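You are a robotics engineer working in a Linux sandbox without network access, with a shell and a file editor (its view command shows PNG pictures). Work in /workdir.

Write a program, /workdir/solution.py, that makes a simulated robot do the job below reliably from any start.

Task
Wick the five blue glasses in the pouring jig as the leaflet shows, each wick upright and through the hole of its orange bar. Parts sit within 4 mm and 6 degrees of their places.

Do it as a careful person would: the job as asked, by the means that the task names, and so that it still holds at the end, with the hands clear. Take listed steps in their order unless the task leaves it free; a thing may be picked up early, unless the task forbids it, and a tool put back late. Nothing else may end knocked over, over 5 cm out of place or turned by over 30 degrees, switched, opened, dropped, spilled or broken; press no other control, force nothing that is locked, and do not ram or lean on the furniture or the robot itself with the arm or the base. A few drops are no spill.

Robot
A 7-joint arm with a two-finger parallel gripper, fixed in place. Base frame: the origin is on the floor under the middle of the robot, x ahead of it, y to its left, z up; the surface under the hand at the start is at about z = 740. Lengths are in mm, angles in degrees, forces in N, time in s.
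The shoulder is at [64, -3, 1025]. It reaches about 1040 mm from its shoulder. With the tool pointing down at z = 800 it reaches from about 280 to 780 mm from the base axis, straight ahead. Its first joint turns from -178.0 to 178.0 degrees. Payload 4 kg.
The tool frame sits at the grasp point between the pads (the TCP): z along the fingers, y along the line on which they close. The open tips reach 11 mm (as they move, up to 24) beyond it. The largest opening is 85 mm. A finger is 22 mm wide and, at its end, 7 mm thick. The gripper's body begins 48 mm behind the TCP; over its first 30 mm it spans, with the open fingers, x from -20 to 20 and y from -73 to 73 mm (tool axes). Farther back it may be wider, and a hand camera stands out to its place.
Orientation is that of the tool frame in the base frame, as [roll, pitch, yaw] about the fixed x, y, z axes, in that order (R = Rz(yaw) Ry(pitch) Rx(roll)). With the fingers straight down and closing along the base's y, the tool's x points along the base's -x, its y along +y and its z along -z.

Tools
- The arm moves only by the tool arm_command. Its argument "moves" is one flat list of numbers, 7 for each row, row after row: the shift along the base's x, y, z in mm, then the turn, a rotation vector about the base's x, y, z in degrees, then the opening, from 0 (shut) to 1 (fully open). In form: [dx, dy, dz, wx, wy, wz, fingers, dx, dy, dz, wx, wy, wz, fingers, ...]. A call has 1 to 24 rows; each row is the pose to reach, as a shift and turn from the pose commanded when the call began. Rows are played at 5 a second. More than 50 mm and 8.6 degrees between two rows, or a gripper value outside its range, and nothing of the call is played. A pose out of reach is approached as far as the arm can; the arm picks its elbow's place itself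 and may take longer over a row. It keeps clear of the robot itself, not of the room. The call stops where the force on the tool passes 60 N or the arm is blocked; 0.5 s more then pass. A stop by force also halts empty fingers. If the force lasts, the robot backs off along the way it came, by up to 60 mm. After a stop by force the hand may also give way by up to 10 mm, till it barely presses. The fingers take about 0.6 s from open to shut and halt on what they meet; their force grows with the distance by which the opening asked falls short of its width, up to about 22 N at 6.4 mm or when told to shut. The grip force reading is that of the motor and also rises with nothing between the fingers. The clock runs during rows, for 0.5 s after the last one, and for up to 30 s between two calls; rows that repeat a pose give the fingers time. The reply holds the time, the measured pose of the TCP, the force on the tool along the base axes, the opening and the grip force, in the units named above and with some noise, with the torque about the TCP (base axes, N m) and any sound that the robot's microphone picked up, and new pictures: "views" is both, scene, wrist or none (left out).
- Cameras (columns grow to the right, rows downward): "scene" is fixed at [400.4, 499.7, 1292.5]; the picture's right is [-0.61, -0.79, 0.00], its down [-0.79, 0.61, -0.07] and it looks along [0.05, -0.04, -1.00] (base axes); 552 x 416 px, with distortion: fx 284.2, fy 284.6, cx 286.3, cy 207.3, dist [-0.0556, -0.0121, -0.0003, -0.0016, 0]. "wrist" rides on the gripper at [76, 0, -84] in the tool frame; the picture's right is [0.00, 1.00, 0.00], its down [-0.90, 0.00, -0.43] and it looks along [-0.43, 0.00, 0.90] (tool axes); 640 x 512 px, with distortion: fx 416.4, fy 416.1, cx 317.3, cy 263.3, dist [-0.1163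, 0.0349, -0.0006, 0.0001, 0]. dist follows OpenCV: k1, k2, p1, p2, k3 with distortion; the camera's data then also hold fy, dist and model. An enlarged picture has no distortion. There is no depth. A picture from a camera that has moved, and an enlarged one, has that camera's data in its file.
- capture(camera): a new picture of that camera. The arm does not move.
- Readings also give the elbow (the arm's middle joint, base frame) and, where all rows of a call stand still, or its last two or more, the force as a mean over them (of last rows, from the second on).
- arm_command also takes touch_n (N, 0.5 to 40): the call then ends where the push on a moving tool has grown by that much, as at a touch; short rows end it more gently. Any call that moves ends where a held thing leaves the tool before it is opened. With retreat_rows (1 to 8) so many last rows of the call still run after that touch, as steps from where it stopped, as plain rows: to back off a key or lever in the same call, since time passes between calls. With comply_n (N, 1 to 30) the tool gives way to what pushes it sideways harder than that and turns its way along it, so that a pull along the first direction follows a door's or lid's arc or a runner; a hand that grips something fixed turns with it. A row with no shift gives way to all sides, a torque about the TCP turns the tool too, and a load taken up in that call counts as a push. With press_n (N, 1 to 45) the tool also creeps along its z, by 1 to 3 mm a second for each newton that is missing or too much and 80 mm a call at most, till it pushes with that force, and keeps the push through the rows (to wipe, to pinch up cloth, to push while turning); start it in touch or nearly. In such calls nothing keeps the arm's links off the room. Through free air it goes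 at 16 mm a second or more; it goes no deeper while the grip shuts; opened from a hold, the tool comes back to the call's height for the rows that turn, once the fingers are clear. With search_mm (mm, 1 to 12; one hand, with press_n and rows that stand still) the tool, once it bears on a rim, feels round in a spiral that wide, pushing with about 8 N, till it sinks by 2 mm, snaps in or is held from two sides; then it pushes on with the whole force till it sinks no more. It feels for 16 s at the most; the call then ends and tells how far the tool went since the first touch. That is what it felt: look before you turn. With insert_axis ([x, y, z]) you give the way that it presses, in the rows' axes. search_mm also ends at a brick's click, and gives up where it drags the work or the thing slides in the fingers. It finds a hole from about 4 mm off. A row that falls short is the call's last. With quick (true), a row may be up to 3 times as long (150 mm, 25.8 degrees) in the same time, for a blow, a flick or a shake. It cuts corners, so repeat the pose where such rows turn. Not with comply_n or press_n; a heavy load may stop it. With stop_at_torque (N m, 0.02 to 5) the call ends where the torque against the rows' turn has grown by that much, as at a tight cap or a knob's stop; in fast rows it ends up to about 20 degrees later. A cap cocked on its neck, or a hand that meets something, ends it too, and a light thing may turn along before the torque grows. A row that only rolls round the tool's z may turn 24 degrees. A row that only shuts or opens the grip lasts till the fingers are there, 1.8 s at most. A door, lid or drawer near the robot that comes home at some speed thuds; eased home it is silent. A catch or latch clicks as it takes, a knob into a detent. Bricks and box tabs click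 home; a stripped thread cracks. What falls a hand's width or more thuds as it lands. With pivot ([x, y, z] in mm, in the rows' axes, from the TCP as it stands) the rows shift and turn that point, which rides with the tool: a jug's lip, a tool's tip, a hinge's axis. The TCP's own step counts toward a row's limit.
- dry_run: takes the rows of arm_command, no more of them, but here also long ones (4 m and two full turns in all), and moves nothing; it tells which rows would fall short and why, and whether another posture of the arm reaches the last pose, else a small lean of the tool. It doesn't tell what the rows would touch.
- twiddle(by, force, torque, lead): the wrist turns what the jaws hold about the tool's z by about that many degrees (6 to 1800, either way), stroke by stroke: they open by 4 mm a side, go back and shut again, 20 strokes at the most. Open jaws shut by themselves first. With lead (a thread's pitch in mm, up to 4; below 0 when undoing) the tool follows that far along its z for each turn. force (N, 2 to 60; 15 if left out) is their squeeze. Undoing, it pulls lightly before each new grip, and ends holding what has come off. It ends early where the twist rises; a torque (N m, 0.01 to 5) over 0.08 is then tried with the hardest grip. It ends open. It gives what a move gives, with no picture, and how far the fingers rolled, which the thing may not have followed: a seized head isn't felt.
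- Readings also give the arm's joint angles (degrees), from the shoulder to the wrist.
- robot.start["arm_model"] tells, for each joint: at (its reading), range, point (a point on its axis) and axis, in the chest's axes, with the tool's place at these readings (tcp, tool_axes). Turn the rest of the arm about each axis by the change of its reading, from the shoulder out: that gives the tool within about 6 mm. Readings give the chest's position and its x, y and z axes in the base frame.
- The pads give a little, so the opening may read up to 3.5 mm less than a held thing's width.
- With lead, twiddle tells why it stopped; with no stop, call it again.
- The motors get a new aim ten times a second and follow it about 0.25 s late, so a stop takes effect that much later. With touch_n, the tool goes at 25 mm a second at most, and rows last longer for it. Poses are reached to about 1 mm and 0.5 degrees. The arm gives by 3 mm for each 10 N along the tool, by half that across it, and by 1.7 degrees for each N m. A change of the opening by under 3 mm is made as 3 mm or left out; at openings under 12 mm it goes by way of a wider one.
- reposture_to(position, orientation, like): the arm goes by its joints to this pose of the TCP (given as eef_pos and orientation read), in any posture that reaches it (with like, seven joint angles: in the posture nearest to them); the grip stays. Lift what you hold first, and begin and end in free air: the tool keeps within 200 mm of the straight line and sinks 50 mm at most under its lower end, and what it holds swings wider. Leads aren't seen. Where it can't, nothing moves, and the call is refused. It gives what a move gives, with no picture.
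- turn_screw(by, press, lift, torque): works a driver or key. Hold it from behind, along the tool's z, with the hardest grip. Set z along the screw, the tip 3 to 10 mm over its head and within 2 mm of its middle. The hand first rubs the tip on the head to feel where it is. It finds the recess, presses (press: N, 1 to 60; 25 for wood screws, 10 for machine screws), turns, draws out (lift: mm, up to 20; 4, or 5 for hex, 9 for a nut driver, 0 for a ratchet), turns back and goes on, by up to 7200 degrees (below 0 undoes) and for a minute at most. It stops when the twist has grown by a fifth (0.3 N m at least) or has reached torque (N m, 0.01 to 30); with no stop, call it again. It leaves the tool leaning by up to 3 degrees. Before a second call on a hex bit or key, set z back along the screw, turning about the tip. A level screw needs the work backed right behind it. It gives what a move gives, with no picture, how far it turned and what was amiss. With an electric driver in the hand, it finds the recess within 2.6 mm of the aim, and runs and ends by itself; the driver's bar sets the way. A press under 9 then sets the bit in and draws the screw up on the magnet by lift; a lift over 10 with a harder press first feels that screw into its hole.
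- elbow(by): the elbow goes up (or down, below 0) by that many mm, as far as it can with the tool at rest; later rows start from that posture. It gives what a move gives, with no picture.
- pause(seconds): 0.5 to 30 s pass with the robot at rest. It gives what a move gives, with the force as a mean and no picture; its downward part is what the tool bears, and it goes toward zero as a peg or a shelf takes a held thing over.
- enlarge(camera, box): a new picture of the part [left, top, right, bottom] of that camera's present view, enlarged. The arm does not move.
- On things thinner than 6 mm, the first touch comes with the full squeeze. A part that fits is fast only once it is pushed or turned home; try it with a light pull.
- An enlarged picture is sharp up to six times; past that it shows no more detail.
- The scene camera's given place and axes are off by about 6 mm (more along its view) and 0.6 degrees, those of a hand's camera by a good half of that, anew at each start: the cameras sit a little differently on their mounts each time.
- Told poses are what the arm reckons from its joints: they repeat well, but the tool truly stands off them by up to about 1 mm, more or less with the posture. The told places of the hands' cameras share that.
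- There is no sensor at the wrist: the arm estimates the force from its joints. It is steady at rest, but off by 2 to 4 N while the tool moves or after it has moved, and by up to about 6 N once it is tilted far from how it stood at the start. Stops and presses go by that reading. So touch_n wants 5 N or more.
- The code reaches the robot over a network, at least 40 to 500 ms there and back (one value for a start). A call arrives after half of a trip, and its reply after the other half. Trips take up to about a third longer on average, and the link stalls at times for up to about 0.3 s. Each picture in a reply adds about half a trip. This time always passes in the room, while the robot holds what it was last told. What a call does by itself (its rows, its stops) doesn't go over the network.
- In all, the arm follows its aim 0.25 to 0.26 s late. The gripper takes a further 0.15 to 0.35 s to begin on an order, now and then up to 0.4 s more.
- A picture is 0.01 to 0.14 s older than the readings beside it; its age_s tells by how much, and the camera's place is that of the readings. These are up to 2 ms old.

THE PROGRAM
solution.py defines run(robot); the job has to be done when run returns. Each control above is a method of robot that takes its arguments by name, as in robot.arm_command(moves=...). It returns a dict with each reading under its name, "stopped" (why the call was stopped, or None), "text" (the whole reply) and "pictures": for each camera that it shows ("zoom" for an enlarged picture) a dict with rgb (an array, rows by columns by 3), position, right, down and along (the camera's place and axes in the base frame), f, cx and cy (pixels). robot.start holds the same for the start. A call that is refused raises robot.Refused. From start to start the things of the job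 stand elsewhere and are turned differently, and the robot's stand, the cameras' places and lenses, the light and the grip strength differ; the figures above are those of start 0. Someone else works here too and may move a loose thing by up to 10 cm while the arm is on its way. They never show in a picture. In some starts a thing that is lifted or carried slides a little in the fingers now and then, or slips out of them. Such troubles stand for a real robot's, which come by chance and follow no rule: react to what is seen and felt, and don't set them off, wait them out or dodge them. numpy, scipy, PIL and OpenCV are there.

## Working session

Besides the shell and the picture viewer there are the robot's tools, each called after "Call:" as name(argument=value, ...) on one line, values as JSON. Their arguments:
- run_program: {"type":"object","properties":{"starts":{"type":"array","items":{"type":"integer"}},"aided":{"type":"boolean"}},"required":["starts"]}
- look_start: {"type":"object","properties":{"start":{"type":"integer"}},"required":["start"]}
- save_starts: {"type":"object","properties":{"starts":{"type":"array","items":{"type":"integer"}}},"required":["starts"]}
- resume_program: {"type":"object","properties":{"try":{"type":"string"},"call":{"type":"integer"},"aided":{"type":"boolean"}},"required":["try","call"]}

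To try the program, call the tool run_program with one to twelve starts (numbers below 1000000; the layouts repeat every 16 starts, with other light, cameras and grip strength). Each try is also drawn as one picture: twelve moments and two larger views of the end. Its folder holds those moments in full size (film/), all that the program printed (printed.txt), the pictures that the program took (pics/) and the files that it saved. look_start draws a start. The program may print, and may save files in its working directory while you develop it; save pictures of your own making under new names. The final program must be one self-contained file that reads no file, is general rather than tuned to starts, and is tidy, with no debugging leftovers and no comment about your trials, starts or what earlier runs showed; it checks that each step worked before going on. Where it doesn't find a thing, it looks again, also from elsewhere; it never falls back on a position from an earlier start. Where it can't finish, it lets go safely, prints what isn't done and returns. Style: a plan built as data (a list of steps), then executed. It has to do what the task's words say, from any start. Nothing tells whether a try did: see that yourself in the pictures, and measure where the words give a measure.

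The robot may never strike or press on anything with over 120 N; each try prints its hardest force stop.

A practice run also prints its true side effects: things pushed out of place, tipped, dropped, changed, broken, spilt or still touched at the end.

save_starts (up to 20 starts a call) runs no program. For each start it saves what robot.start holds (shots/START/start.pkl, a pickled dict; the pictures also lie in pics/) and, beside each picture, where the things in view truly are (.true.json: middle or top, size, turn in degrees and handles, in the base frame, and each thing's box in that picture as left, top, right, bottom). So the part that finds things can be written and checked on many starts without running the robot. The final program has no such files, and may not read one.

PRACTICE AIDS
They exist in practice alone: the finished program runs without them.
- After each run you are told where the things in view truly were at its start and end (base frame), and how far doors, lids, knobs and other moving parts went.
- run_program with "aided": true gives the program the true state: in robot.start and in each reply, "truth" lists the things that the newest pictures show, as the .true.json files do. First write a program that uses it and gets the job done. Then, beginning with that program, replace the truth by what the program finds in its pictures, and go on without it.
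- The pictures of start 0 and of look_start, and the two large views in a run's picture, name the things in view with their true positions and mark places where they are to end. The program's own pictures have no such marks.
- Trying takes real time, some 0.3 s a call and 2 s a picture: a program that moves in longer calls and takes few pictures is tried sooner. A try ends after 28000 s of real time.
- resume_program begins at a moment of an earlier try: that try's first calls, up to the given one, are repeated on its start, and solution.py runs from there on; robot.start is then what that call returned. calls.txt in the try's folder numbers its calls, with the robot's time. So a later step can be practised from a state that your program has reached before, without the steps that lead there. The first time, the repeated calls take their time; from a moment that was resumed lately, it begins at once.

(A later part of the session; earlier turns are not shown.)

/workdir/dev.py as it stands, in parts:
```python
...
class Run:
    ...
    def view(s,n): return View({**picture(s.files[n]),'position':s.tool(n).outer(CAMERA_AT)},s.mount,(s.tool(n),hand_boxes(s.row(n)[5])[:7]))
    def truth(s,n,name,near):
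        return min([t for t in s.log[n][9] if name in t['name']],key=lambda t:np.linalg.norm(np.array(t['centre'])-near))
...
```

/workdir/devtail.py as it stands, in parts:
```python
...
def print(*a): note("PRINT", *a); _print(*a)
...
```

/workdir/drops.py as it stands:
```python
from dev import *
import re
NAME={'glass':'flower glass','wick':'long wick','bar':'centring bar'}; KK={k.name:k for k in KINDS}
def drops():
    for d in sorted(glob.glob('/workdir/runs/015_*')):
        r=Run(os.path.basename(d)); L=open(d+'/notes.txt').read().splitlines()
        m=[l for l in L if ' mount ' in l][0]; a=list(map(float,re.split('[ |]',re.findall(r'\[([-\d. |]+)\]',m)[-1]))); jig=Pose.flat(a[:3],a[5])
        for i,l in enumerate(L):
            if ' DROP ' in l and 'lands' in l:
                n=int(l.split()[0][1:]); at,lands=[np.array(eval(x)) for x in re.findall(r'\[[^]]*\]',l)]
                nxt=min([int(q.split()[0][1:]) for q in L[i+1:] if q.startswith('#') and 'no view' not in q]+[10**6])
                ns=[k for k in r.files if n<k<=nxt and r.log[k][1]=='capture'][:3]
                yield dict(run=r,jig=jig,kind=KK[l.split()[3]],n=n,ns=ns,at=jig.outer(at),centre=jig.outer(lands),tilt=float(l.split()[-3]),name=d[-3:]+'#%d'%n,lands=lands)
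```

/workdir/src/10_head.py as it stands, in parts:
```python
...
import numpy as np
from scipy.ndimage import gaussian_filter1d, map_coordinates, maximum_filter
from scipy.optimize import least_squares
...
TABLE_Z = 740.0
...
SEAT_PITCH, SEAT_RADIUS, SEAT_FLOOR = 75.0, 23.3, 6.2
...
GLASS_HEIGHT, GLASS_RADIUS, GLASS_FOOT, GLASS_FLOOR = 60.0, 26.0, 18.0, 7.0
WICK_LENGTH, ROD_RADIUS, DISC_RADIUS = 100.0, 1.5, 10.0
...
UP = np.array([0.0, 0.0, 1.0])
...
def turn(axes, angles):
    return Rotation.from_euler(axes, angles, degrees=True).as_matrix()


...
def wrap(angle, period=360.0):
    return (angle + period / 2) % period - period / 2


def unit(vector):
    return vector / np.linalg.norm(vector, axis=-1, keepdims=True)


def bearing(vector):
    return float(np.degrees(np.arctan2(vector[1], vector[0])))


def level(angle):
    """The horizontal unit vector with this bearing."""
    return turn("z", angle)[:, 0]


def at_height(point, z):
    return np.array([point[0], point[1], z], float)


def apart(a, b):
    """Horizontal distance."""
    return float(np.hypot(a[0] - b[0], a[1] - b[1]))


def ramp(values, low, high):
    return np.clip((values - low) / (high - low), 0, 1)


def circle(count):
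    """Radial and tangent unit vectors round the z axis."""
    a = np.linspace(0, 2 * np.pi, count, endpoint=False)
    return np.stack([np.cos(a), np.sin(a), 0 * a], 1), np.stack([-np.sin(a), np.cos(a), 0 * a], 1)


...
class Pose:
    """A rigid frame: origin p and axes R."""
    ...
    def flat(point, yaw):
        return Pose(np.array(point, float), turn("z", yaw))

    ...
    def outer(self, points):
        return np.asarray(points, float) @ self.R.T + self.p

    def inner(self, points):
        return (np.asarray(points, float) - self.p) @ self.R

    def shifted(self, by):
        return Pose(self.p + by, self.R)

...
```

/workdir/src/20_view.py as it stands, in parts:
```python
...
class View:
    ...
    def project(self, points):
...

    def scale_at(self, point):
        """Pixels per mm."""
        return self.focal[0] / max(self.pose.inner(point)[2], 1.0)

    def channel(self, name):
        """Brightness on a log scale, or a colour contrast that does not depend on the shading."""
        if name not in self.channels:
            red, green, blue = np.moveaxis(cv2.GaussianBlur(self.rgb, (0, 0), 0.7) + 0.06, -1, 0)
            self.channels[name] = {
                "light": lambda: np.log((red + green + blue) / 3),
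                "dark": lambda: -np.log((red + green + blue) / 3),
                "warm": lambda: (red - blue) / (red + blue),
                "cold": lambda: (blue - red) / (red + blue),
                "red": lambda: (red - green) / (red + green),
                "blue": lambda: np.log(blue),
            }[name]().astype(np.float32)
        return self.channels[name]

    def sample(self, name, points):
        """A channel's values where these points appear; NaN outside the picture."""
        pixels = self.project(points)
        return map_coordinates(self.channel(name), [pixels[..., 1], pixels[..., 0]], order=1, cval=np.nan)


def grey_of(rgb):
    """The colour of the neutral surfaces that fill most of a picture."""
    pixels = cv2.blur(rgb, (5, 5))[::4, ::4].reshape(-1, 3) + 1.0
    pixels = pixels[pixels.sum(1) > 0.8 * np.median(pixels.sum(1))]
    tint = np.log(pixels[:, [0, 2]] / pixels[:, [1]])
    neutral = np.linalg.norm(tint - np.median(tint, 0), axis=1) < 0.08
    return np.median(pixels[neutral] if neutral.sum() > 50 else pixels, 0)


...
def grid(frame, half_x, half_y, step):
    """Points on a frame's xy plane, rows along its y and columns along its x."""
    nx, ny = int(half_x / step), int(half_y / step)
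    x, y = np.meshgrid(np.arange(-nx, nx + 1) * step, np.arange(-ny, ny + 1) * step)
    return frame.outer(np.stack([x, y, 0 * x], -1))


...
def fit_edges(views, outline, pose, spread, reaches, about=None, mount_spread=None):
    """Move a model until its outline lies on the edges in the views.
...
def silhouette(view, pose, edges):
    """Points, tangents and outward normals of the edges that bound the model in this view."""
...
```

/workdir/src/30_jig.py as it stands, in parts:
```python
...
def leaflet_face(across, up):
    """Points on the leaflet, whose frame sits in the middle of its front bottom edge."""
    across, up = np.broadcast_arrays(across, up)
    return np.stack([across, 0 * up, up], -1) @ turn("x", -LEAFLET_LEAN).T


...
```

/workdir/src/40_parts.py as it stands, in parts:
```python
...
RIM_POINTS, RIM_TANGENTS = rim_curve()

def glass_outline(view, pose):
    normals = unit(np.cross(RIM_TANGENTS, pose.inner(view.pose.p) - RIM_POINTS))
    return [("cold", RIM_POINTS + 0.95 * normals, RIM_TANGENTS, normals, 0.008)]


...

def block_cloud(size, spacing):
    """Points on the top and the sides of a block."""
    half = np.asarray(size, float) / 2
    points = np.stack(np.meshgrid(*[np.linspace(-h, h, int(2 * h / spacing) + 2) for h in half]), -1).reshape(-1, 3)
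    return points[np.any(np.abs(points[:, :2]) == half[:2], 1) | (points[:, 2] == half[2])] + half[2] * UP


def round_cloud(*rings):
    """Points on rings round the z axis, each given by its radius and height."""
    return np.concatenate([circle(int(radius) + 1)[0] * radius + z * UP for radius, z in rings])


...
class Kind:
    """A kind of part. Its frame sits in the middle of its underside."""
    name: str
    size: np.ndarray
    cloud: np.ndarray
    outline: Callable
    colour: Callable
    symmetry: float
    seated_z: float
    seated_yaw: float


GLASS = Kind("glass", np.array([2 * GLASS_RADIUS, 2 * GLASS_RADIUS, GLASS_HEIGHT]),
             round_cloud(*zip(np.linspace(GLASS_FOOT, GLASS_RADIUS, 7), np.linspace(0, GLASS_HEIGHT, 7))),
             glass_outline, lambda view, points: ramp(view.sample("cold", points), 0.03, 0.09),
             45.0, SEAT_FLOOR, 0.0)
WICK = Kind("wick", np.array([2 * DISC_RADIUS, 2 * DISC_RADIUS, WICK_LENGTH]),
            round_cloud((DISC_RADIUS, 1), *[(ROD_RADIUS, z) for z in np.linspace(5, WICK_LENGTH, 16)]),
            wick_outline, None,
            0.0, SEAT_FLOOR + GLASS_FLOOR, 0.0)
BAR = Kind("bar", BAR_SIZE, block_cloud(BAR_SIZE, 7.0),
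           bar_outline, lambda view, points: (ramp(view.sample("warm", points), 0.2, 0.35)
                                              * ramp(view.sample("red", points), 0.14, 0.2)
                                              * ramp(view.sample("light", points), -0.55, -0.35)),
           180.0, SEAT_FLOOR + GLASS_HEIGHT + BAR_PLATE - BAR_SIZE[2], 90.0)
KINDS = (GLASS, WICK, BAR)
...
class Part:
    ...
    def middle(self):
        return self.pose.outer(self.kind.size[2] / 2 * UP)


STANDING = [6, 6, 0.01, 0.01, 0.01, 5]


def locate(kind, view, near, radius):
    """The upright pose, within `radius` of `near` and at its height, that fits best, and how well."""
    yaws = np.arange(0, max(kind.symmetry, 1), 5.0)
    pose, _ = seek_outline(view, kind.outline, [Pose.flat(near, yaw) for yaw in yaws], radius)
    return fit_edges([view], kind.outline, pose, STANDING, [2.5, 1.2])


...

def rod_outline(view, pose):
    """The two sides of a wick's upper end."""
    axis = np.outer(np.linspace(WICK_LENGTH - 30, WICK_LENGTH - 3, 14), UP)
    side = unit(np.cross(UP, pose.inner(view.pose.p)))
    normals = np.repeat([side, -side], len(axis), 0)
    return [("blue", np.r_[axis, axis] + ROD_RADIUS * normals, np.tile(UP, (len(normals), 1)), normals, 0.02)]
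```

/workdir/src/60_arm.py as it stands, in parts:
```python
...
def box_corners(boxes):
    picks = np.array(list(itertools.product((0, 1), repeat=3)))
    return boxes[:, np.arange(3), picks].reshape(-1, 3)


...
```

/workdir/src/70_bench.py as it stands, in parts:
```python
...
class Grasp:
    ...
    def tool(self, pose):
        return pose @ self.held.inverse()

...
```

View /workdir/pics/a.png

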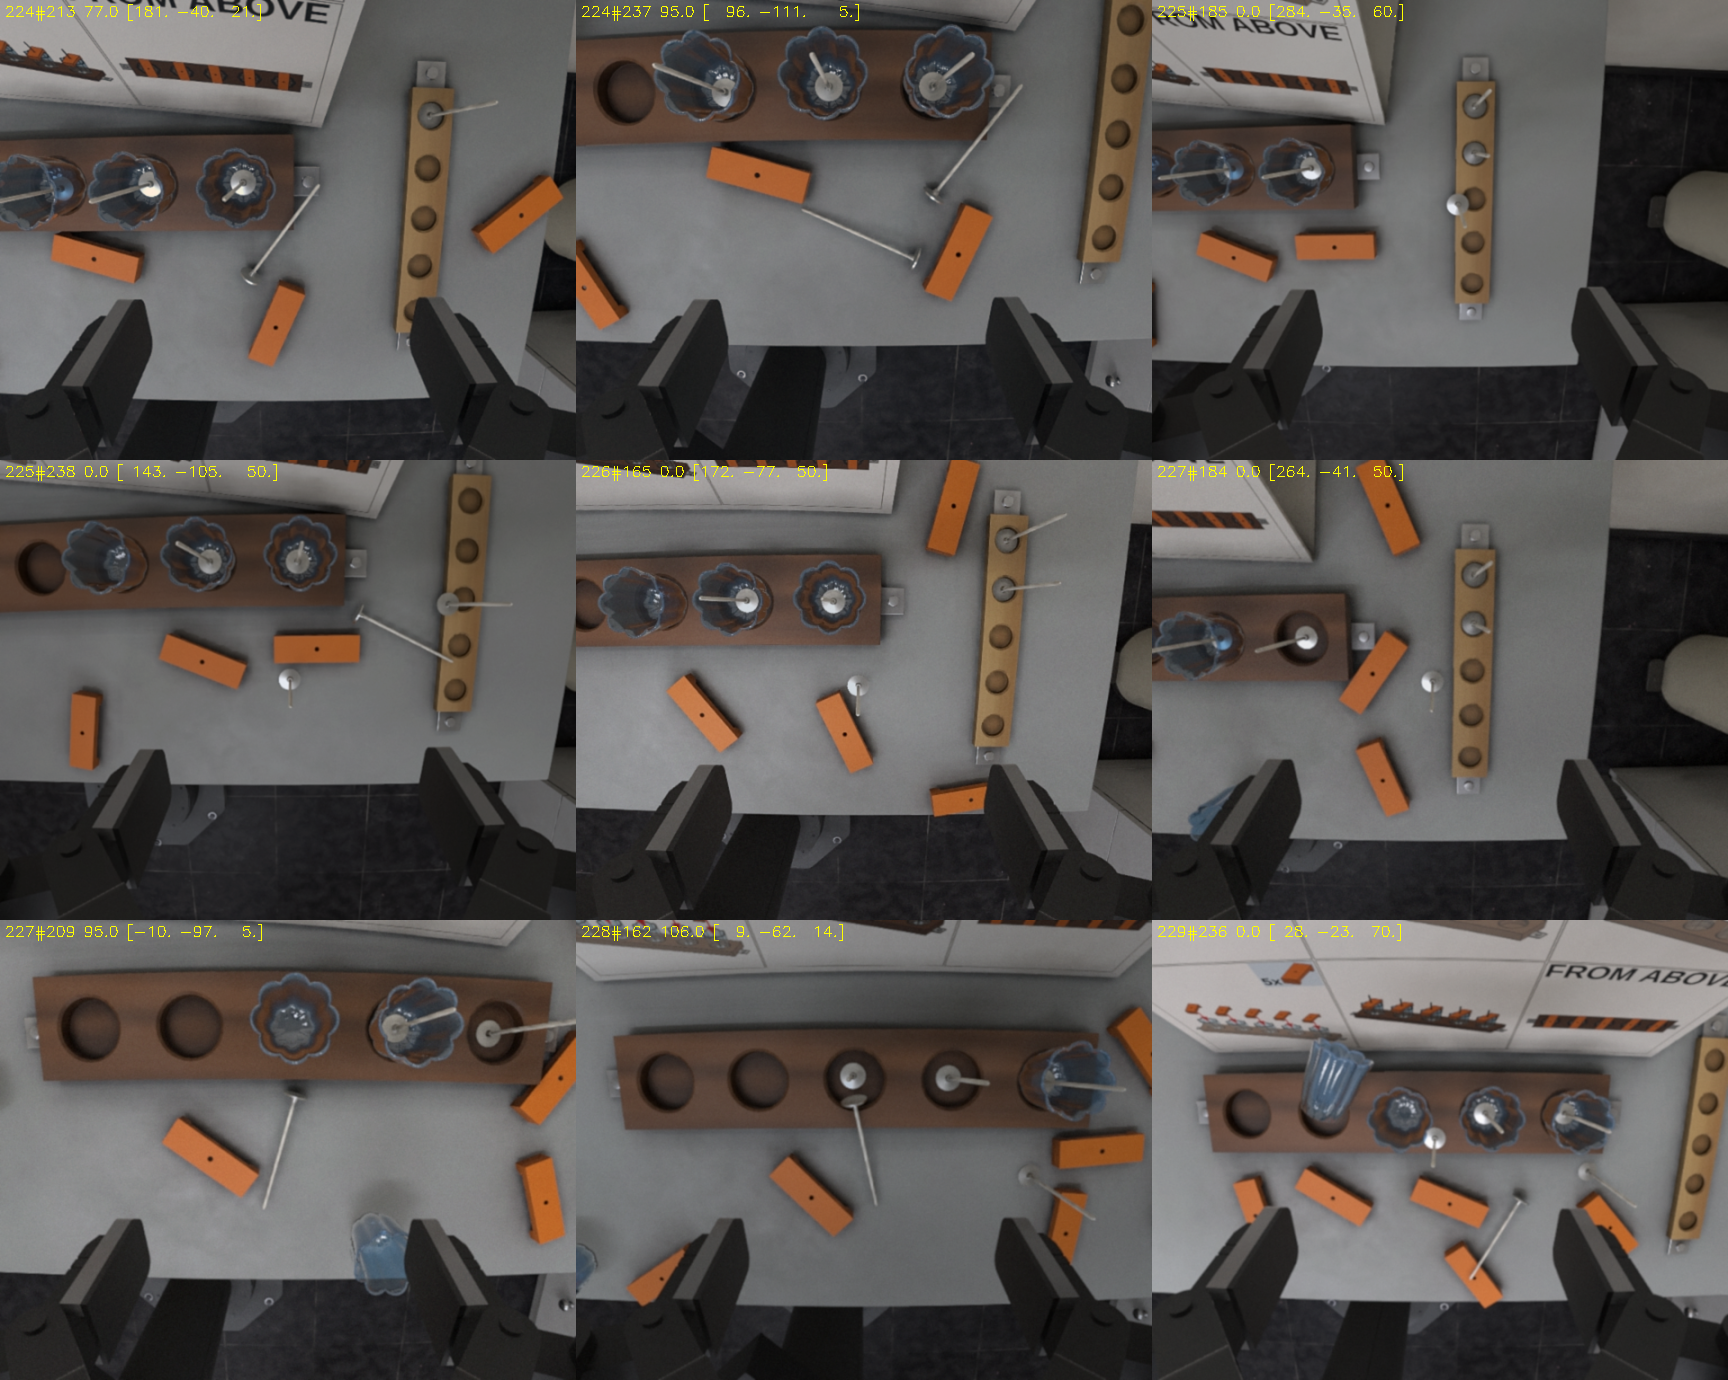

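```bash
cd /workdir && cat > t31.py <<'E'
from drops import *
D=list(drops()); rows=[]
for d in D:
    if d['kind'] is WICK and d['tilt']==0 and d['lands'][2]==50:
        for n in d['ns']:
            v=d['run'].view(n); t=d['run'].truth(n,'long wick',d['centre']); c=np.array(t['centre'])
            pose,s=fit_edges([v],lambda v,p:[('warm',)+rod_outline(v,p)[0][1:4]+(0.003,)],Pose.flat(c-50*UP,0),[2,2,.01,.01,.01,.01],[2.5,1.2])
            ax=pose.outer(np.outer(np.linspace(30,95,12),UP)); side=unit(np.cross(UP,v.pose.p-c))
            o=[]
            for ch in ('light','warm','red','blue'):
                m=v.sample(ch,ax); o.append(np.nanmedian(m-(v.sample(ch,ax+3.5*side)+v.sample(ch,ax-3.5*side))/2))
            bg=v.sample('warm',ax+4*side); bl=v.sample('light',ax+4*side)
            rows.append(o+[np.median(abs(np.diff(bg))),np.median(abs(np.diff(bl))),np.degrees(np.arccos(unit(v.pose.p-c)[2])),locate(WICK,v,c-50*UP,6)[1]]); print(d['name'],np.round(rows[-1],3).tolist())
E
python t31.py
```

```text
225#238 [-0.045, 0.067, 0.028, -0.123, 0.001, 0.01, 12.836, 0.95]
225#238 [-0.02, 0.049, 0.017, -0.07, 0.002, 0.014, 12.948, 1.0]
225#238 [0.25, 0.029, 0.012, 0.22, 0.001, 0.011, 13.137, 0.625]
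226#165 [0.176, 0.048, 0.015, 0.12, 0.007, 0.132, 13.775, 0.675]
226#165 [0.338, 0.01, -0.006, 0.327, 0.005, 0.014, 13.774, 0.8]
226#165 [0.187, 0.031, 0.015, 0.15, 0.002, 0.018, 13.81, 0.4]
226#189 [-0.09, 0.058, 0.024, -0.154, 0.002, 0.009, 13.822, 1.0]
226#189 [0.014, 0.064, 0.028, -0.054, 0.002, 0.008, 13.858, 1.0]
226#189 [0.228, 0.033, 0.014, 0.184, 0.003, 0.009, 13.928, 0.675]
227#184 [0.027, 0.054, 0.021, -0.036, 0.003, 0.013, 13.523, 1.0]
227#184 [0.1, 0.053, 0.021, 0.043, 0.002, 0.018, 13.699, 0.95]
227#184 [-0.328, 0.08, 0.032, -0.381, 0.01, 0.028, 23.504, 0.6]
228#137 [0.099, 0.059, 0.027, 0.037, 0.003, 0.009, 13.746, 0.75]
228#137 [-0.034, 0.051, 0.026, -0.089, 0.001, 0.008, 13.614, 1.0]
228#137 [0.156, 0.014, 0.003, 0.135, 0.001, 0.014, 13.495, 0.575]
229#209 [0.141, 0.049, 0.018, 0.08, 0.003, 0.013, 12.982, 0.875]
229#209 [0.146, 0.046, 0.021, 0.097, 0.003, 0.014, 12.983, 0.9]
229#209 [0.185, 0.031, 0.012, 0.163, 0.003, 0.012, 12.968, 0.65]
231#109 [0.075, 0.052, 0.016, 0.014, 0.015, 0.15, 13.495, 0.675]
231#109 [0.022, 0.051, 0.02, -0.036, 0.004, 0.027, 13.538, 0.875]
231#109 [0.231, 0.027, 0.012, 0.201, 0.002, 0.017, 13.62, 0.4]
231#159 [-0.084, 0.057, 0.023, -0.147, 0.002, 0.013, 13.474, 0.625]
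231#159 [0.061, 0.042, 0.013, 0.005, 0.002, 0.008, 12.911, 0.875]
231#159 [0.179, 0.02, 0.009, 0.157, 0.004, 0.01, 19.103, 0.35]
235#146 [-0.076, 0.054, 0.021, -0.142, 0.002, 0.006, 13.432, 0.95]
235#146 [0.036, 0.057, 0.024, -0.021, 0.002, 0.01, 13.562, 1.0]
235#146 [0.228, 0.042, 0.017, 0.186, 0.002, 0.008, 13.446, 0.65]
235#196 [-0.185, -0.013, -0.002, -0.21, 0.009, 0.235, 13.438, 0.725]
235#196 [0.09, 0.071, 0.034, 0.017, 0.002, 0.02, 13.567, 0.875]
235#196 [0.307, 0.033, 0.01, 0.283, 0.001, 0.007, 13.527, 0.55]
237#188 [-0.021, 0.058, 0.024, -0.087, 0.001, 0.02, 13.315, 0.725]
237#188 [-0.026, 0.066, 0.035, -0.215, 0.008, 0.07, 13.443, 0.85]
237#188 [0.176, 0.04, 0.023, 0.135, 0.002, 0.01, 13.219, 0.6]
```

```bash
cd /workdir && python - <<'E'
p='src/10_head.py'; s=open(p).read()
s=s.replace("from scipy.ndimage import gaussian_filter1d, map_coordinates, maximum_filter","from scipy.ndimage import gaussian_filter1d, label, map_coordinates, maximum_filter")
open(p,'w').write(s)

p='src/20_view.py'; s=open(p).read()
s=s.replace('''                "blue": lambda: np.log(blue),
''','''                "blue": lambda: np.log(blue),
                "cream": lambda: 0.5 * self.channel("light") - 5 * np.abs(self.channel("warm") - 0.06),
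                "thin": lambda: unlike_around(self.channel("light")) + unlike_around(4 * self.channel("warm")),
''')
s=s.replace('''def grey_of(rgb):''','''def unlike_around(image):
    """By how much each pixel differs from most of those near it."""
    levels = np.uint8(np.clip(128 + 60 * image, 0, 255))
    return np.abs(levels - cv2.medianBlur(levels, 15).astype(np.float32)) / 60


def grey_of(rgb):''')
s=s.replace('''    def scale_at(self, point):''','''    def blot_out(self, clouds):
        """Add the channel "hidden": 1 where the fingers or one of these clouds of points appear."""
        mask = np.zeros(self.rgb.shape[:2], np.uint8)
        frame, boxes = self.screen
        for cloud in clouds + [frame.outer(box_corners(box[None])) for box in boxes[:6]]:
            cv2.fillConvexPoly(mask, cv2.convexHull(np.int32(self.project(cloud))), 1)
        self.channels["hidden"] = cv2.dilate(mask, np.ones((9, 9))).astype(np.float32)

    def scale_at(self, point):''')
open(p,'w').write(s)

p='src/40_parts.py'; s=open(p).read()
old=s[s.index("def glass_outline"):s.index("def block_cloud")]
new='''def cone_edges(sides=24):
    """The glass as a plain cone with flat sides, in the form that block_edges gives."""
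    radial, tangents = circle(sides)
    foot, rim = 0.96 * GLASS_FOOT * radial, 0.96 * GLASS_RADIUS * radial + (GLASS_HEIGHT - 1.5) * UP
    walls, up = unit(np.cross(tangents, rim - foot)), np.tile(UP, (sides, 1))
    skew = tangents * np.tan(np.pi / sides)
    edges = [(foot + share * (rim - foot), unit(walls - skew), unit(walls + skew)) for share in np.linspace(0.1, 0.9, 12)]
    return np.concatenate([np.stack(edge, 1) for edge in edges + [(foot, walls, -up), (rim, walls, up)]])


CONE_EDGES = cone_edges()


def cone_outline(view, pose):
    return [("cold", *silhouette(view, pose, CONE_EDGES), 0.008)]


def glass_outline(view, pose):
    """The rim of a standing glass, or the whole of one that lies."""
    if pose.tilt > 30:
        return cone_outline(view, pose)
    normals = unit(np.cross(RIM_TANGENTS, pose.inner(view.pose.p) - RIM_POINTS))
    return [("cold", RIM_POINTS + 0.95 * normals, RIM_TANGENTS, normals, 0.008)]


def rod_outline(view, pose, length=30):
    """The two sides of a wick's upper end."""
    axis = np.outer(np.linspace(WICK_LENGTH - length, WICK_LENGTH - 3, 16), UP)
    side = unit(np.cross(UP, pose.inner(view.pose.p)))
    normals = np.repeat([side, -side], len(axis), 0)
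    return [("cream", np.r_[axis, axis] + ROD_RADIUS * normals, np.tile(UP, (len(normals), 1)), normals, 0.02)]


def wick_outline(view, pose):
    """The edge of the wick's metal foot, and its rod."""
    radial, tangents = circle(40)
    return [("blue", radial * DISC_RADIUS + UP, tangents, radial, 0.03)] + rod_outline(view, pose, 88)


'''
s=s.replace(old,new)
s=s[:s.rindex("\n\ndef rod_outline(view, pose):")]
s=s.replace('''            wick_outline, None,
''','''            wick_outline, lambda view, points: (ramp(view.sample("thin", points), 0.04, 0.14)
                                                * ramp(view.sample("cream", points), -0.5, -0.3)),
''')
open(p,'w').write(s)

open('src/50_fallen.py','w').write('''

# ---------------------------------------------------------------- parts that have fallen

ANYHOW = [6, 6, 8, 10, 10, 10]


def blobs(kind, views, centre, known):
    """Clusters of points above the table, largest first, that have a kind's colour from all sides."""
    space = np.array([grid(Pose.flat(at_height(centre, TABLE_Z + z), 0), 210, 210, 2.5) for z in range(3, 125, 3)])
    votes = []
    for view in views:
        view.blot_out(known)
        votes.append(np.where(view.sample("hidden", space) < 0.5, kind.colour(view, space), np.nan))
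    votes = np.array(votes)
    agreed = (np.sum(votes > 0.5, 0) >= 2) & ~np.any(votes < 0.25, 0)
    labels = label(maximum_filter(agreed, 3))[0] * agreed
    sizes = np.bincount(labels.ravel())[1:]
    return [space[labels == k + 1] for k in np.argsort(-sizes)[:3] if sizes[k] > 12]


def lying_poses(kind, blob):
    """Rough poses in which a part would fill this blob."""
    middle = blob.mean(0)
    axis = np.linalg.svd(blob - middle, full_matrices=False)[2][0]
    if kind is WICK:
        for up in (axis, -axis):
            run, R = (blob - middle) @ up, turn("ZX", [bearing(up) + 90, np.degrees(np.arccos(up[2]))])
            yield from (Pose(middle + start * up, R) for start in (run.min(), run.max() - WICK_LENGTH))
        return
    if kind is BAR:
        turns = [turn("ZX", [bearing(axis), roll]) for roll in (0, 90, 180, 270)]
    else:
        turns = [np.eye(3)] + [turn("ZX", [yaw, kind.rests[1]]) for yaw in range(0, 360, 30)]
    for R in turns:
        pose = Pose(middle - R[:, 2] * kind.size[2] / 2, R)
        yield from (pose, pose.shifted(-Part(kind, pose).lift * UP))


def locate_fallen(kind, views, centre, known):
    """The best fit, in any attitude near `centre`, for a part that is none of the `known` clouds."""
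    outline, fits = cone_outline if kind is GLASS else kind.outline, [(None, 0.0)]
    for blob in blobs(kind, views, centre, known):
        for pose in lying_poses(kind, blob):
            about = Pose.flat(Part(kind, pose).middle, 0)
            fits.append(fit_edges(views, outline, pose, ANYHOW, [8, 4, 2, 1.2], about=about))
    return max((fit for fit in fits if fit[0] is None or Part(kind, fit[0]).lift > -5), key=lambda fit: fit[1])
''')
p='src/40_parts.py'; s=open(p).read()
s=s.replace('''    seated_yaw: float
''','''    seated_yaw: float
    rests: tuple
''').replace("45.0, SEAT_FLOOR, 0.0)","45.0, SEAT_FLOOR, 0.0, (0, 84))").replace("SEAT_FLOOR + GLASS_FLOOR, 0.0)","SEAT_FLOOR + GLASS_FLOOR, 0.0, (0, 95))").replace("BAR_SIZE[2], 90.0)","BAR_SIZE[2], 90.0, (0, 90, -90, 180))")
s=s.replace('''        return self.pose.outer(self.kind.size[2] / 2 * UP)
''','''        return self.pose.outer(self.kind.size[2] / 2 * UP)

    @property
    def lift(self):
        """How far its lowest point is above the table."""
        return self.cloud[:, 2].min() - TABLE_Z
''')
open(p,'w').write(s)
E
cat > t32.py <<'E'
from drops import *
import sys,time
D=list(drops())
def tcloud(kind,t):
    c=np.array(t['centre']); 
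    if t['tilt']<5: return Part(kind,Pose.flat(c-kind.size[2]/2*UP,t['yaw']+90*(kind is BAR))).cloud
    return c+np.array(list(itertools.product((-1,1),repeat=3)))*kind.size.max()*np.array([.45,.45,.1])
def setup(d):
    r=d['run']; kind=d['kind']; caps=[k for k in r.files if k<=d['n'] and r.log[k][1]=='capture']
    ov=[k for k in caps if r.tool(k).p[2]>1040][-2:]; ns=ov+d['ns'][:1]; views=[r.view(n) for n in ns]
    T={tuple(t['centre']):t for n in ns for t in r.log[n][9]}
    known=[tcloud(kind,t) for t in T.values() if NAME[kind.name] in t['name'] and np.linalg.norm(t['centre']-d['centre'])>3]
    lf=[t for t in T.values() if 'wicking leaflet' in t['name']]
    if lf: known.append((Pose.flat(at_height(lf[0]['centre'],740),lf[0]['yaw'])@Pose.flat([0,-72.5,0],0)).outer(leaflet_face(np.array([[-210,210]]),np.array([[0],[297]])).reshape(-1,3)))
    return views,known
if __name__=='__main__':
  for d in D:
    if d['kind'].name not in sys.argv[1:] or apart(d['at'],d['centre'])>200: continue
    views,known=setup(d); t0=time.time(); kind=d['kind']
    pose,share=locate_fallen(kind,views,d['at'],known)
    if pose is None: print(d['name'],kind.name,d['lands'],d['tilt'],'NONE'); continue
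    e=Part(kind,pose).middle-d['centre']; bad=np.linalg.norm(e)>4 or abs(pose.tilt-d['tilt'])>8
    print(d['name'],kind.name,d['lands'].tolist(),d['tilt'],'%.0f'%pose.tilt,e.round(1).tolist(),'%.2f'%share,'%.0fs'%(time.time()-t0),'BAD'*int(bad),flush=True)
E
(python t32.py wick glass > o1.txt 2>&1 & python t32.py bar > o2.txt 2>&1; wait); cat o1.txt o2.txt
```

```text
224#95 glass [-132.0, 58.0, 33.0] 109.0 92 [2.8, 2.6, -2.4] 0.66 4s BAD
224#121 glass [-293.0, 163.0, 21.0] 84.0 85 [0.2, 2.6, -1.1] 0.57 3s 
224#188 wick [-1.0, -3.0, 63.0] 0.0 0 [0.4, 0.3, 0.2] 0.74 4s 
224#213 wick [181.0, -40.0, 21.0] 77.0 77 [-1.3, -0.2, -0.3] 0.65 3s 
224#237 wick [96.0, -111.0, 5.0] 95.0 99 [0.6, -0.3, 4.1] 0.71 3s BAD
225#95 glass [-208.0, -149.0, 21.0] 84.0 85 [-1.7, -0.0, 3.8] 0.76 4s BAD
225#120 glass [-269.0, 58.0, 21.0] 84.0 85 [0.7, 0.4, -0.9] 0.64 4s 
225#185 wick [284.0, -35.0, 60.0] 0.0 99 [-130.8, 54.3, -43.8] 0.47 3s BAD
225#211 wick [248.0, -65.0, 11.0] 89.0 92 [-0.1, 0.5, 4.4] 0.71 5s BAD
225#238 wick [143.0, -105.0, 50.0] 0.0 79 [133.3, 66.3, -29.7] 0.33 5s BAD
226#95 glass [-444.0, 24.0, 21.0] 84.0 77 [-1.9, -0.7, 6.1] 0.67 7s BAD
226#165 wick [172.0, -77.0, 50.0] 0.0 1 [-1.1, 0.4, -1.5] 0.66 4s 
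226#189 wick [76.0, -59.0, 50.0] 0.0 0 [-0.8, -0.4, 1.5] 0.76 3s 
226#213 wick [227.0, -79.0, 5.0] 95.0 97 [0.2, 1.2, 1.5] 0.74 3s 
227#94 glass [-334.0, -93.0, 30.0] 0.0 2 [-0.5, 0.2, 5.4] 0.63 4s BAD
227#119 glass [-270.0, -51.0, 21.0] 84.0 83 [-0.1, 1.6, 3.9] 0.68 3s BAD
227#184 wick [264.0, -41.0, 50.0] 0.0 0 [-0.3, -0.5, 1.3] 0.70 3s 
227#209 wick [-10.0, -97.0, 5.0] 95.0 95 [-1.8, 0.2, 2.0] 0.66 4s 
227#234 wick [38.0, -114.0, 5.0] 95.0 95 [-1.4, -0.9, 3.1] 0.74 4s 
228#112 wick [-2.0, 2.0, 56.0] 0.0 0 [0.5, 0.3, 1.0] 0.90 2s 
228#137 wick [152.0, -83.0, 50.0] 0.0 0 [-0.4, 0.4, 0.9] 0.79 3s 
228#162 wick [9.0, -62.0, 14.0] 106.0 105 [-1.1, 0.3, 2.5] 0.76 2s 
229#93 glass [-60.0, 28.0, 41.0] 83.0 80 [2.0, -1.4, 4.4] 0.74 4s BAD
229#119 glass [-312.0, 141.0, 30.0] 0.0 7 [1.7, 1.8, -1.0] 0.61 4s 
229#185 wick [90.0, -131.0, 14.0] 85.0 95 [-0.3, 0.8, 0.7] 0.57 3s BAD
229#209 wick [184.0, -60.0, 50.0] 0.0 0 [-0.5, -0.4, 0.9] 0.72 3s 
229#236 wick [28.0, -23.0, 70.0] 0.0 0 [0.2, -0.1, 1.6] 0.86 3s 
231#109 wick [198.0, -68.0, 50.0] 0.0 0 [-0.3, 0.7, 1.4] 0.67 3s 
231#134 wick [-0.0, -105.0, 5.0] 95.0 94 [-0.8, 0.2, 2.0] 0.75 3s 
231#159 wick [235.0, 11.0, 50.0] 0.0 0 [-0.6, 0.5, 0.6] 0.64 3s 
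235#146 wick [111.0, -63.0, 50.0] 0.0 0 [0.5, 0.3, 0.8] 0.70 3s 
235#171 wick [-1.0, -0.0, 63.0] 0.0 0 [-0.0, -0.1, 1.0] 0.79 3s 
235#196 wick [155.0, -128.0, 50.0] 0.0 0 [0.7, 0.4, 1.4] 0.75 4s 
237#97 glass [-375.0, -21.0, 21.0] 84.0 82 [-1.8, -0.2, 2.9] 0.69 6s 
237#123 glass [-208.0, 91.0, 21.0] 84.0 80 [0.5, 3.3, -0.5] 0.59 7s 
237#188 wick [150.0, -82.0, 50.0] 0.0 0 [-0.9, -0.0, 0.9] 0.70 4s 
237#212 wick [16.0, -72.0, 5.0] 95.0 98 [-1.4, 0.2, 2.0] 0.68 3s 
237#239 wick [4.0, -4.0, 63.0] 0.0 0 [0.1, 0.5, 0.8] 0.80 3s 
239#95 glass [-127.0, 21.0, 41.0] 83.0 82 [-0.2, 0.0, 5.1] 0.69 4s BAD
239#120 glass [-249.0, -24.0, 30.0] 0.0 6 [0.1, 4.0, 5.6] 0.59 3s BAD
239#186 wick [55.0, -32.0, 70.0] 0.0 0 [-0.4, 0.1, 0.6] 0.91 3s 
239#212 wick [2.0, 20.0, 63.0] 23.0 23 [-1.4, 1.0, 0.5] 0.91 3s 
239#240 wick [0.0, -4.0, 64.0] 12.0 91 [-17.2, -114.1, -53.9] 0.36 3s BAD
239#247 wick [1.0, -14.0, 64.0] 11.0 90 [-11.4, -106.8, -53.8] 0.36 3s BAD
224#285 bar [79.0, 2.0, 67.0] 0.0 2 [-0.1, 0.3, 0.8] 0.94 3s 
224#310 bar [-277.0, -35.0, 7.0] 0.0 175 [0.3, 0.0, 6.0] 0.83 3s BAD
224#335 bar [368.0, -30.0, 7.0] 0.0 1 [0.4, -0.1, 0.2] 0.97 2s 
224#360 bar [-2.0, -103.0, 7.0] 0.0 0 [0.4, -0.2, 0.6] 0.79 2s 
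225#285 bar [39.0, -4.0, 32.0] 90.0 89 [-0.5, 0.5, 0.8] 0.75 3s 
225#309 bar [-241.0, -59.0, 7.0] 0.0 4 [-0.5, -0.7, 1.5] 0.73 2s 
225#335 bar [74.0, -1.0, 67.0] 0.0 173 [-12.8, -13.1, 7.0] 0.54 3s BAD
225#361 bar [55.0, -145.0, 7.0] 0.0 135 [-2.8, 10.9, 9.6] 0.40 3s BAD
226#259 bar [ 237. -173.    7.] 0.0 NONE
226#284 bar [-30.0, -146.0, 7.0] 0.0 1 [-0.2, 0.7, 1.3] 0.94 3s 
226#309 bar [68.0, -14.0, 67.0] 0.0 1 [-0.5, 0.4, 0.5] 0.87 2s 
226#335 bar [243.0, -140.0, 7.0] 0.0 34 [-3.2, 1.4, 28.2] 0.15 2s BAD
227#286 bar [165.0, -136.0, 7.0] 0.0 0 [0.2, 0.4, 1.0] 0.78 4s 
227#293 bar [146.0, -3.0, 27.0] 0.0 2 [-0.1, -0.3, 1.3] 0.72 3s 
227#318 bar [-216.0, -136.0, 7.0] 180.0 178 [-0.9, -0.2, 1.2] 0.96 3s 
227#344 bar [137.0, -103.0, 7.0] 0.0 1 [-0.1, -0.2, 1.9] 0.78 3s 
229#281 bar [104.0, -201.0, 11.0] 174.0 78 [8.9, -3.8, 11.4] 0.09 3s BAD
229#306 bar [2.0, -162.0, 7.0] 0.0 3 [0.0, 0.1, -0.1] 0.90 3s 
231#216 bar [-41.0, -79.0, 7.0] 180.0 7 [-0.5, -0.1, -0.2] 0.77 3s BAD
231#240 bar [240.0, -53.0, 7.0] 0.0 2 [0.9, 0.5, 0.6] 0.76 2s 
231#264 bar [74.0, -97.0, 7.0] 0.0 7 [0.2, -0.0, 0.8] 0.85 2s 
231#288 bar [76.0, -32.0, 32.0] 90.0 91 [-0.3, 1.0, 3.1] 0.72 3s 
235#243 bar [51.0, -79.0, 15.0] 0.0 43 [3.9, -15.0, 6.1] 0.44 4s BAD
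235#268 bar [75.0, -2.0, 67.0] 0.0 0 [0.8, 0.8, 0.8] 0.95 3s 
235#292 bar [143.0, -136.0, 12.0] 90.0 91 [7.6, 1.2, 34.0] 0.12 2s BAD
237#295 bar [73.0, -1.0, 67.0] 0.0 0 [-0.5, 0.1, 0.4] 0.97 3s 
237#320 bar [63.0, -127.0, 7.0] 180.0 94 [-1.2, 6.7, 16.1] 0.16 2s BAD
239#293 bar [-88.0, -108.0, 7.0] 0.0 177 [-0.7, 1.1, 7.7] 0.83 2s BAD
239#318 bar [41.0, -1.0, 28.0] 176.0 179 [-0.5, 0.4, 0.8] 0.75 2s 
239#343 bar [78.0, -17.0, 78.0] 90.0 90 [-4.9, -21.7, 0.8] 0.46 2s BAD
239#369 bar [103.0, -106.0, 7.0] 0.0 1 [-1.3, 0.1, 1.1] 0.80 2s 
```

```bash
cd /workdir && cp -r src src_v1 && python - <<'E'
open('src/50_fallen.py','w').write('''

# ---------------------------------------------------------------- parts that have fallen

def resting(kind, roll):
    """A part rolled about its x axis, with its middle over the origin and its lowest point at zero."""
    pose = Pose(np.zeros(3), turn("x", roll)) @ Pose.flat(-kind.size[2] / 2 * UP, 0)
    return pose.shifted(-pose.outer(kind.cloud)[:, 2].min() * UP)


def nearest_rest(kind, pose):
    roll = np.degrees(np.arctan2(pose.R[2, 1], pose.R[2, 2]))
    return min(kind.rests, key=lambda rest: abs(wrap(rest - roll)))


def axes_along(axis):
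    """Axes with this z axis and a level x axis."""
    return turn("ZX", [bearing(axis) + 90, np.degrees(np.arccos(np.clip(axis[2], -1, 1)))])


def blobs(kind, views, centre, known):
    """Clusters of points above the table, largest first, that have a kind's colour from all sides."""
    space = np.array([grid(centre.shifted(z * UP), 215, 215, 2.5) for z in range(3, 125, 3)])
    ayes = noes = 0
    for view in views:
        view.blot_out(known)
        colour = np.where(view.sample("hidden", space) < 0.5, kind.colour(view, space), np.nan)
        ayes, noes = ayes + (colour > 0.5), noes + (colour < 0.25)
    agreed = (ayes >= 2) & (ayes > 2 * noes)
    labels = label(maximum_filter(agreed, 3))[0] * agreed
    sizes = np.bincount(labels.ravel())[1:]
    return [space[labels == k + 1] for k in np.argsort(-sizes)[:3] if sizes[k] > 12]


def rough_poses(kind, blob):
    """The poses in which a part might fill this blob."""
    middle = blob.mean(0)
    axis = np.linalg.svd(blob - middle, full_matrices=False)[2][0]
    if kind is WICK:
        runs = [(up, (blob - middle) @ up) for up in (axis, -axis)]
        return [Pose(middle + start * up, axes_along(up))
                for up, run in runs for start in (run.min(), run.max() - WICK_LENGTH)]
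    if kind is BAR:
        turns = [turn("ZX", [bearing(axis), rest]) for rest in kind.rests]
    else:
        turns = [np.eye(3)] + [axes_along(level(yaw)) for yaw in range(0, 360, 30)]
    return [Pose(middle - R[:, 2] * kind.size[2] / 2, R) for R in turns]


def refit(kind, views, pose, spread, reaches):
    """Fit a part in any attitude; `spread` is for shifts of its middle and turns about the base's axes."""
    about = Pose.flat(Part(kind, pose).middle, 0)
    pose, share = fit_edges(views, cone_outline if kind is GLASS else kind.outline, pose, spread, reaches, about)
    return (pose if kind is BAR else Pose(pose.p, axes_along(pose.R[:, 2]))), share


def locate_fallen(kind, views, centre, known):
    """The pose and fit of a part near `centre` that is none of the `known` clouds.

    It is taken to lie on the table, or else level on something, unless it fits clearly better aslant.
    """
    fits = [(None, 0.0)]
    for rough in [pose for blob in blobs(kind, views, centre, known) for pose in rough_poses(kind, blob)]:
        free, share = refit(kind, views, rough, [6, 6, 8, 10, 10, 10], [8, 4, 2, 1.2])
        if share > 0.3:
            middle = Part(kind, free).middle
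            low = Pose.flat(at_height(middle, TABLE_Z), free.yaw) @ resting(kind, nearest_rest(kind, free))
            raised = low.shifted(middle - Part(kind, low).middle)
            raised, raised_share = refit(kind, views, raised, [6, 6, 6, 0.01, 0.01, 5], [3, 1.2])
            fits += [refit(kind, views, low, STANDING, [3, 1.2]), (raised, raised_share - 0.06), (free, share - 0.1)]
    return max((fit for fit in fits if fit[0] is None or Part(kind, fit[0]).lift > -2), key=lambda fit: fit[1])
''')
p='src/40_parts.py'; s=open(p).read()
s=s.replace("round_cloud((DISC_RADIUS, 1),","round_cloud((DISC_RADIUS, 0),")
open(p,'w').write(s)
p='t32.py'; s=open(p).read()
s=s.replace("ns=ov+d['ns'][:1]","ns=ov+d['ns'][:2]").replace("views,d['at'],known","views,d['jig']@Pose.flat([d['jig'].inner(d['at'])[0],15,0],0),known")
s=s.replace("    print(d['name'],kind.name,d['lands'].tolist()","    if bad or share<0.6: print(d['name'],kind.name,d['lands'].tolist()")
open(p,'w').write(s)
E
(python t32.py wick glass > o1.txt 2>&1 & python t32.py bar > o2.txt 2>&1; wait); cat o1.txt o2.txt
```

```text
224#95 glass [-132.0, 58.0, 33.0] 109.0 97 [2.1, 2.6, -1.0] 0.52 5s BAD
224#121 glass [-293.0, 163.0, 21.0] 84.0 84 [0.5, 1.6, 1.7] 0.54 3s 
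224#213 wick [181.0, -40.0, 21.0] 77.0 77 [-1.3, -0.2, -0.3] 0.56 5s 
224#237 wick [96.0, -111.0, 5.0] 95.0 99 [0.4, -0.4, 4.0] 0.64 6s BAD
225#185 wick [284.0, -35.0, 60.0] 0.0 95 [-117.2, 39.2, -54.5] 0.35 5s BAD
225#211 wick [248.0, -65.0, 11.0] 89.0 92 [-0.1, 0.1, 3.6] 0.58 7s 
227#94 glass [-334.0, -93.0, 30.0] 0.0 0 [-0.1, -0.0, 5.3] 0.56 5s BAD
227#184 wick [264.0, -41.0, 50.0] 0.0 12 [-4.5, 63.2, 1.1] 0.26 5s BAD
229#93 glass [-60.0, 28.0, 41.0] 83.0 84 [1.8, -1.2, 4.1] 0.66 6s BAD
229#119 glass [-312.0, 141.0, 30.0] 0.0 0 [0.2, 0.3, -0.0] 0.55 3s 
229#185 wick [90.0, -131.0, 14.0] 85.0 85 [1.8, -0.6, -0.2] 0.50 5s 
237#123 glass [-208.0, 91.0, 21.0] 84.0 78 [-0.6, 2.6, 2.4] 0.49 4s 
237#212 wick [16.0, -72.0, 5.0] 95.0 95 [-2.9, 0.4, 0.5] 0.58 4s 
239#95 glass [-127.0, 21.0, 41.0] 83.0 83 [-0.3, 0.5, 6.8] 0.55 3s BAD
239#120 glass [-249.0, -24.0, 30.0] 0.0 0 [0.1, 0.8, -0.0] 0.57 4s 
239#240 wick [0.0, -4.0, 64.0] 12.0 136 [-74.5, 112.4, 7.4] 0.38 4s BAD
239#247 wick [1.0, -14.0, 64.0] 11.0 41 [-73.4, 113.0, 8.3] 0.21 4s BAD
224#285 bar [79.  2. 67.] 0.0 NONE
225#335 bar [74.0, -1.0, 67.0] 0.0 0 [-11.8, -12.5, -0.2] 0.48 4s BAD
226#309 bar [ 68. -14.  67.] 0.0 NONE
227#344 bar [ 137. -103.    7.] 0.0 NONE
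231#216 bar [-41.0, -79.0, 7.0] 180.0 0 [-0.4, -0.2, 0.5] 0.77 3s BAD
231#240 bar [240. -53.   7.] 0.0 NONE
231#288 bar [ 76. -32.  32.] 90.0 NONE
235#268 bar [75. -2. 67.] 0.0 NONE
237#295 bar [73. -1. 67.] 0.0 NONE
239#343 bar [78.0, -17.0, 78.0] 90.0 90 [-4.7, -21.7, 0.5] 0.41 2s BAD
```

```bash
cd /workdir && ls && wc -l src/*.py && cat build.sh && cat devtail.py
```

```text
base.py
build.sh
cal.pkl
cam.py
dev.py
devtail.py
drops.py
exp1.py
exp2.py
exp3.py
exp4.py
exp5.py
exp6.py
fin.py
fit0.py
lay.py
lays.py
nopath.pkl
o1.txt
o2.txt
pics
plansim.py
rep.py
runs
shots
solution.py
src
src_v1
start0
t1.py
t10.py
t11.py
t12.py
t13.py
t14.py
t15.py
t16.py
t17.py
t18.py
t19.py
t2.py
t20.py
t21.py
t22.py
t23.py
t24.py
t25.py
t26.py
t27.py
t28.py
t29.py
t3.py
t30.py
t31.py
t32.py
t4.py
t5.py
t6.py
t7.py
t8.py
t9.py
vis.py
  139 src/10_head.py
  272 src/20_view.py
   84 src/30_jig.py
  184 src/40_parts.py
   71 src/50_fallen.py
  169 src/60_arm.py
  260 src/70_bench.py
  308 src/80_job.py
   51 src/90_run.py
 1538 total
#!/bin/bash
cd /workdir
if [ "$1" = final ]; then cat src/*.py | grep -v '^ *note(' > solution.py; else cat src/*.py devtail.py > solution.py; fi
python -c "import ast;ast.parse(open('/workdir/solution.py').read())" && wc -l solution.py


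# ---- development log (not part of the final program)
import time as _time, json as _json, traceback as _tb
_S = {"t": 0, "n": 0, "truth": [], "f": None}
def _fmt(a):
    if isinstance(a, Pose):
        return "[%.1f %.1f %.1f|%.1f %.1f %.1f]" % (*a.p, *Rotation.from_matrix(a.R).as_euler("xyz", degrees=True))
    return "%.2f" % a if isinstance(a, (float, np.floating)) else str(a)
def note(*a):
    if _S["f"]:
        _S["f"].write("#%d t%.0f " % (_S["n"], _S["t"]) + " ".join(map(_fmt, a)) + "\n"); _S["f"].flush()
class _Spy:
    def __init__(s, r): s.r = r; s.start = r.start; s.Refused = r.Refused; s.log = open("truth.log", "w")
    def __getattr__(s, name):
        def call(**k):
            r = getattr(s.r, name)(**k); _S["n"] += 1; _S["t"] = r.get("t", _S["t"])
            if r.get("stopped") and "as much as was asked" not in r["stopped"]: note("STOP", r["stopped"])
            extra = {q: r[q] for q in r if "sound" in q or "heard" in q}
            if extra: note("SOUND", extra)
            s.log.write(_json.dumps([_S["n"], name, _S["t"], r.get("eef_pos"), r.get("orientation"), r.get("width"), r.get("wrist_force"), r.get("joint angles"), r.get("stopped"), r.get("truth") if name in ("capture", "enlarge") else None]) + "\n"); s.log.flush()
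            return r
        return call
_run, _print = run, print
def print(*a): note("PRINT", *a); _print(*a)
def run(robot):
    _S["f"] = open("notes.txt", "w"); t = _time.time()
    try: _run(_Spy(robot))
    except Exception: note(_tb.format_exc()); raise
    finally: note("real time", _time.time() - t, "cpu", _time.process_time())
```

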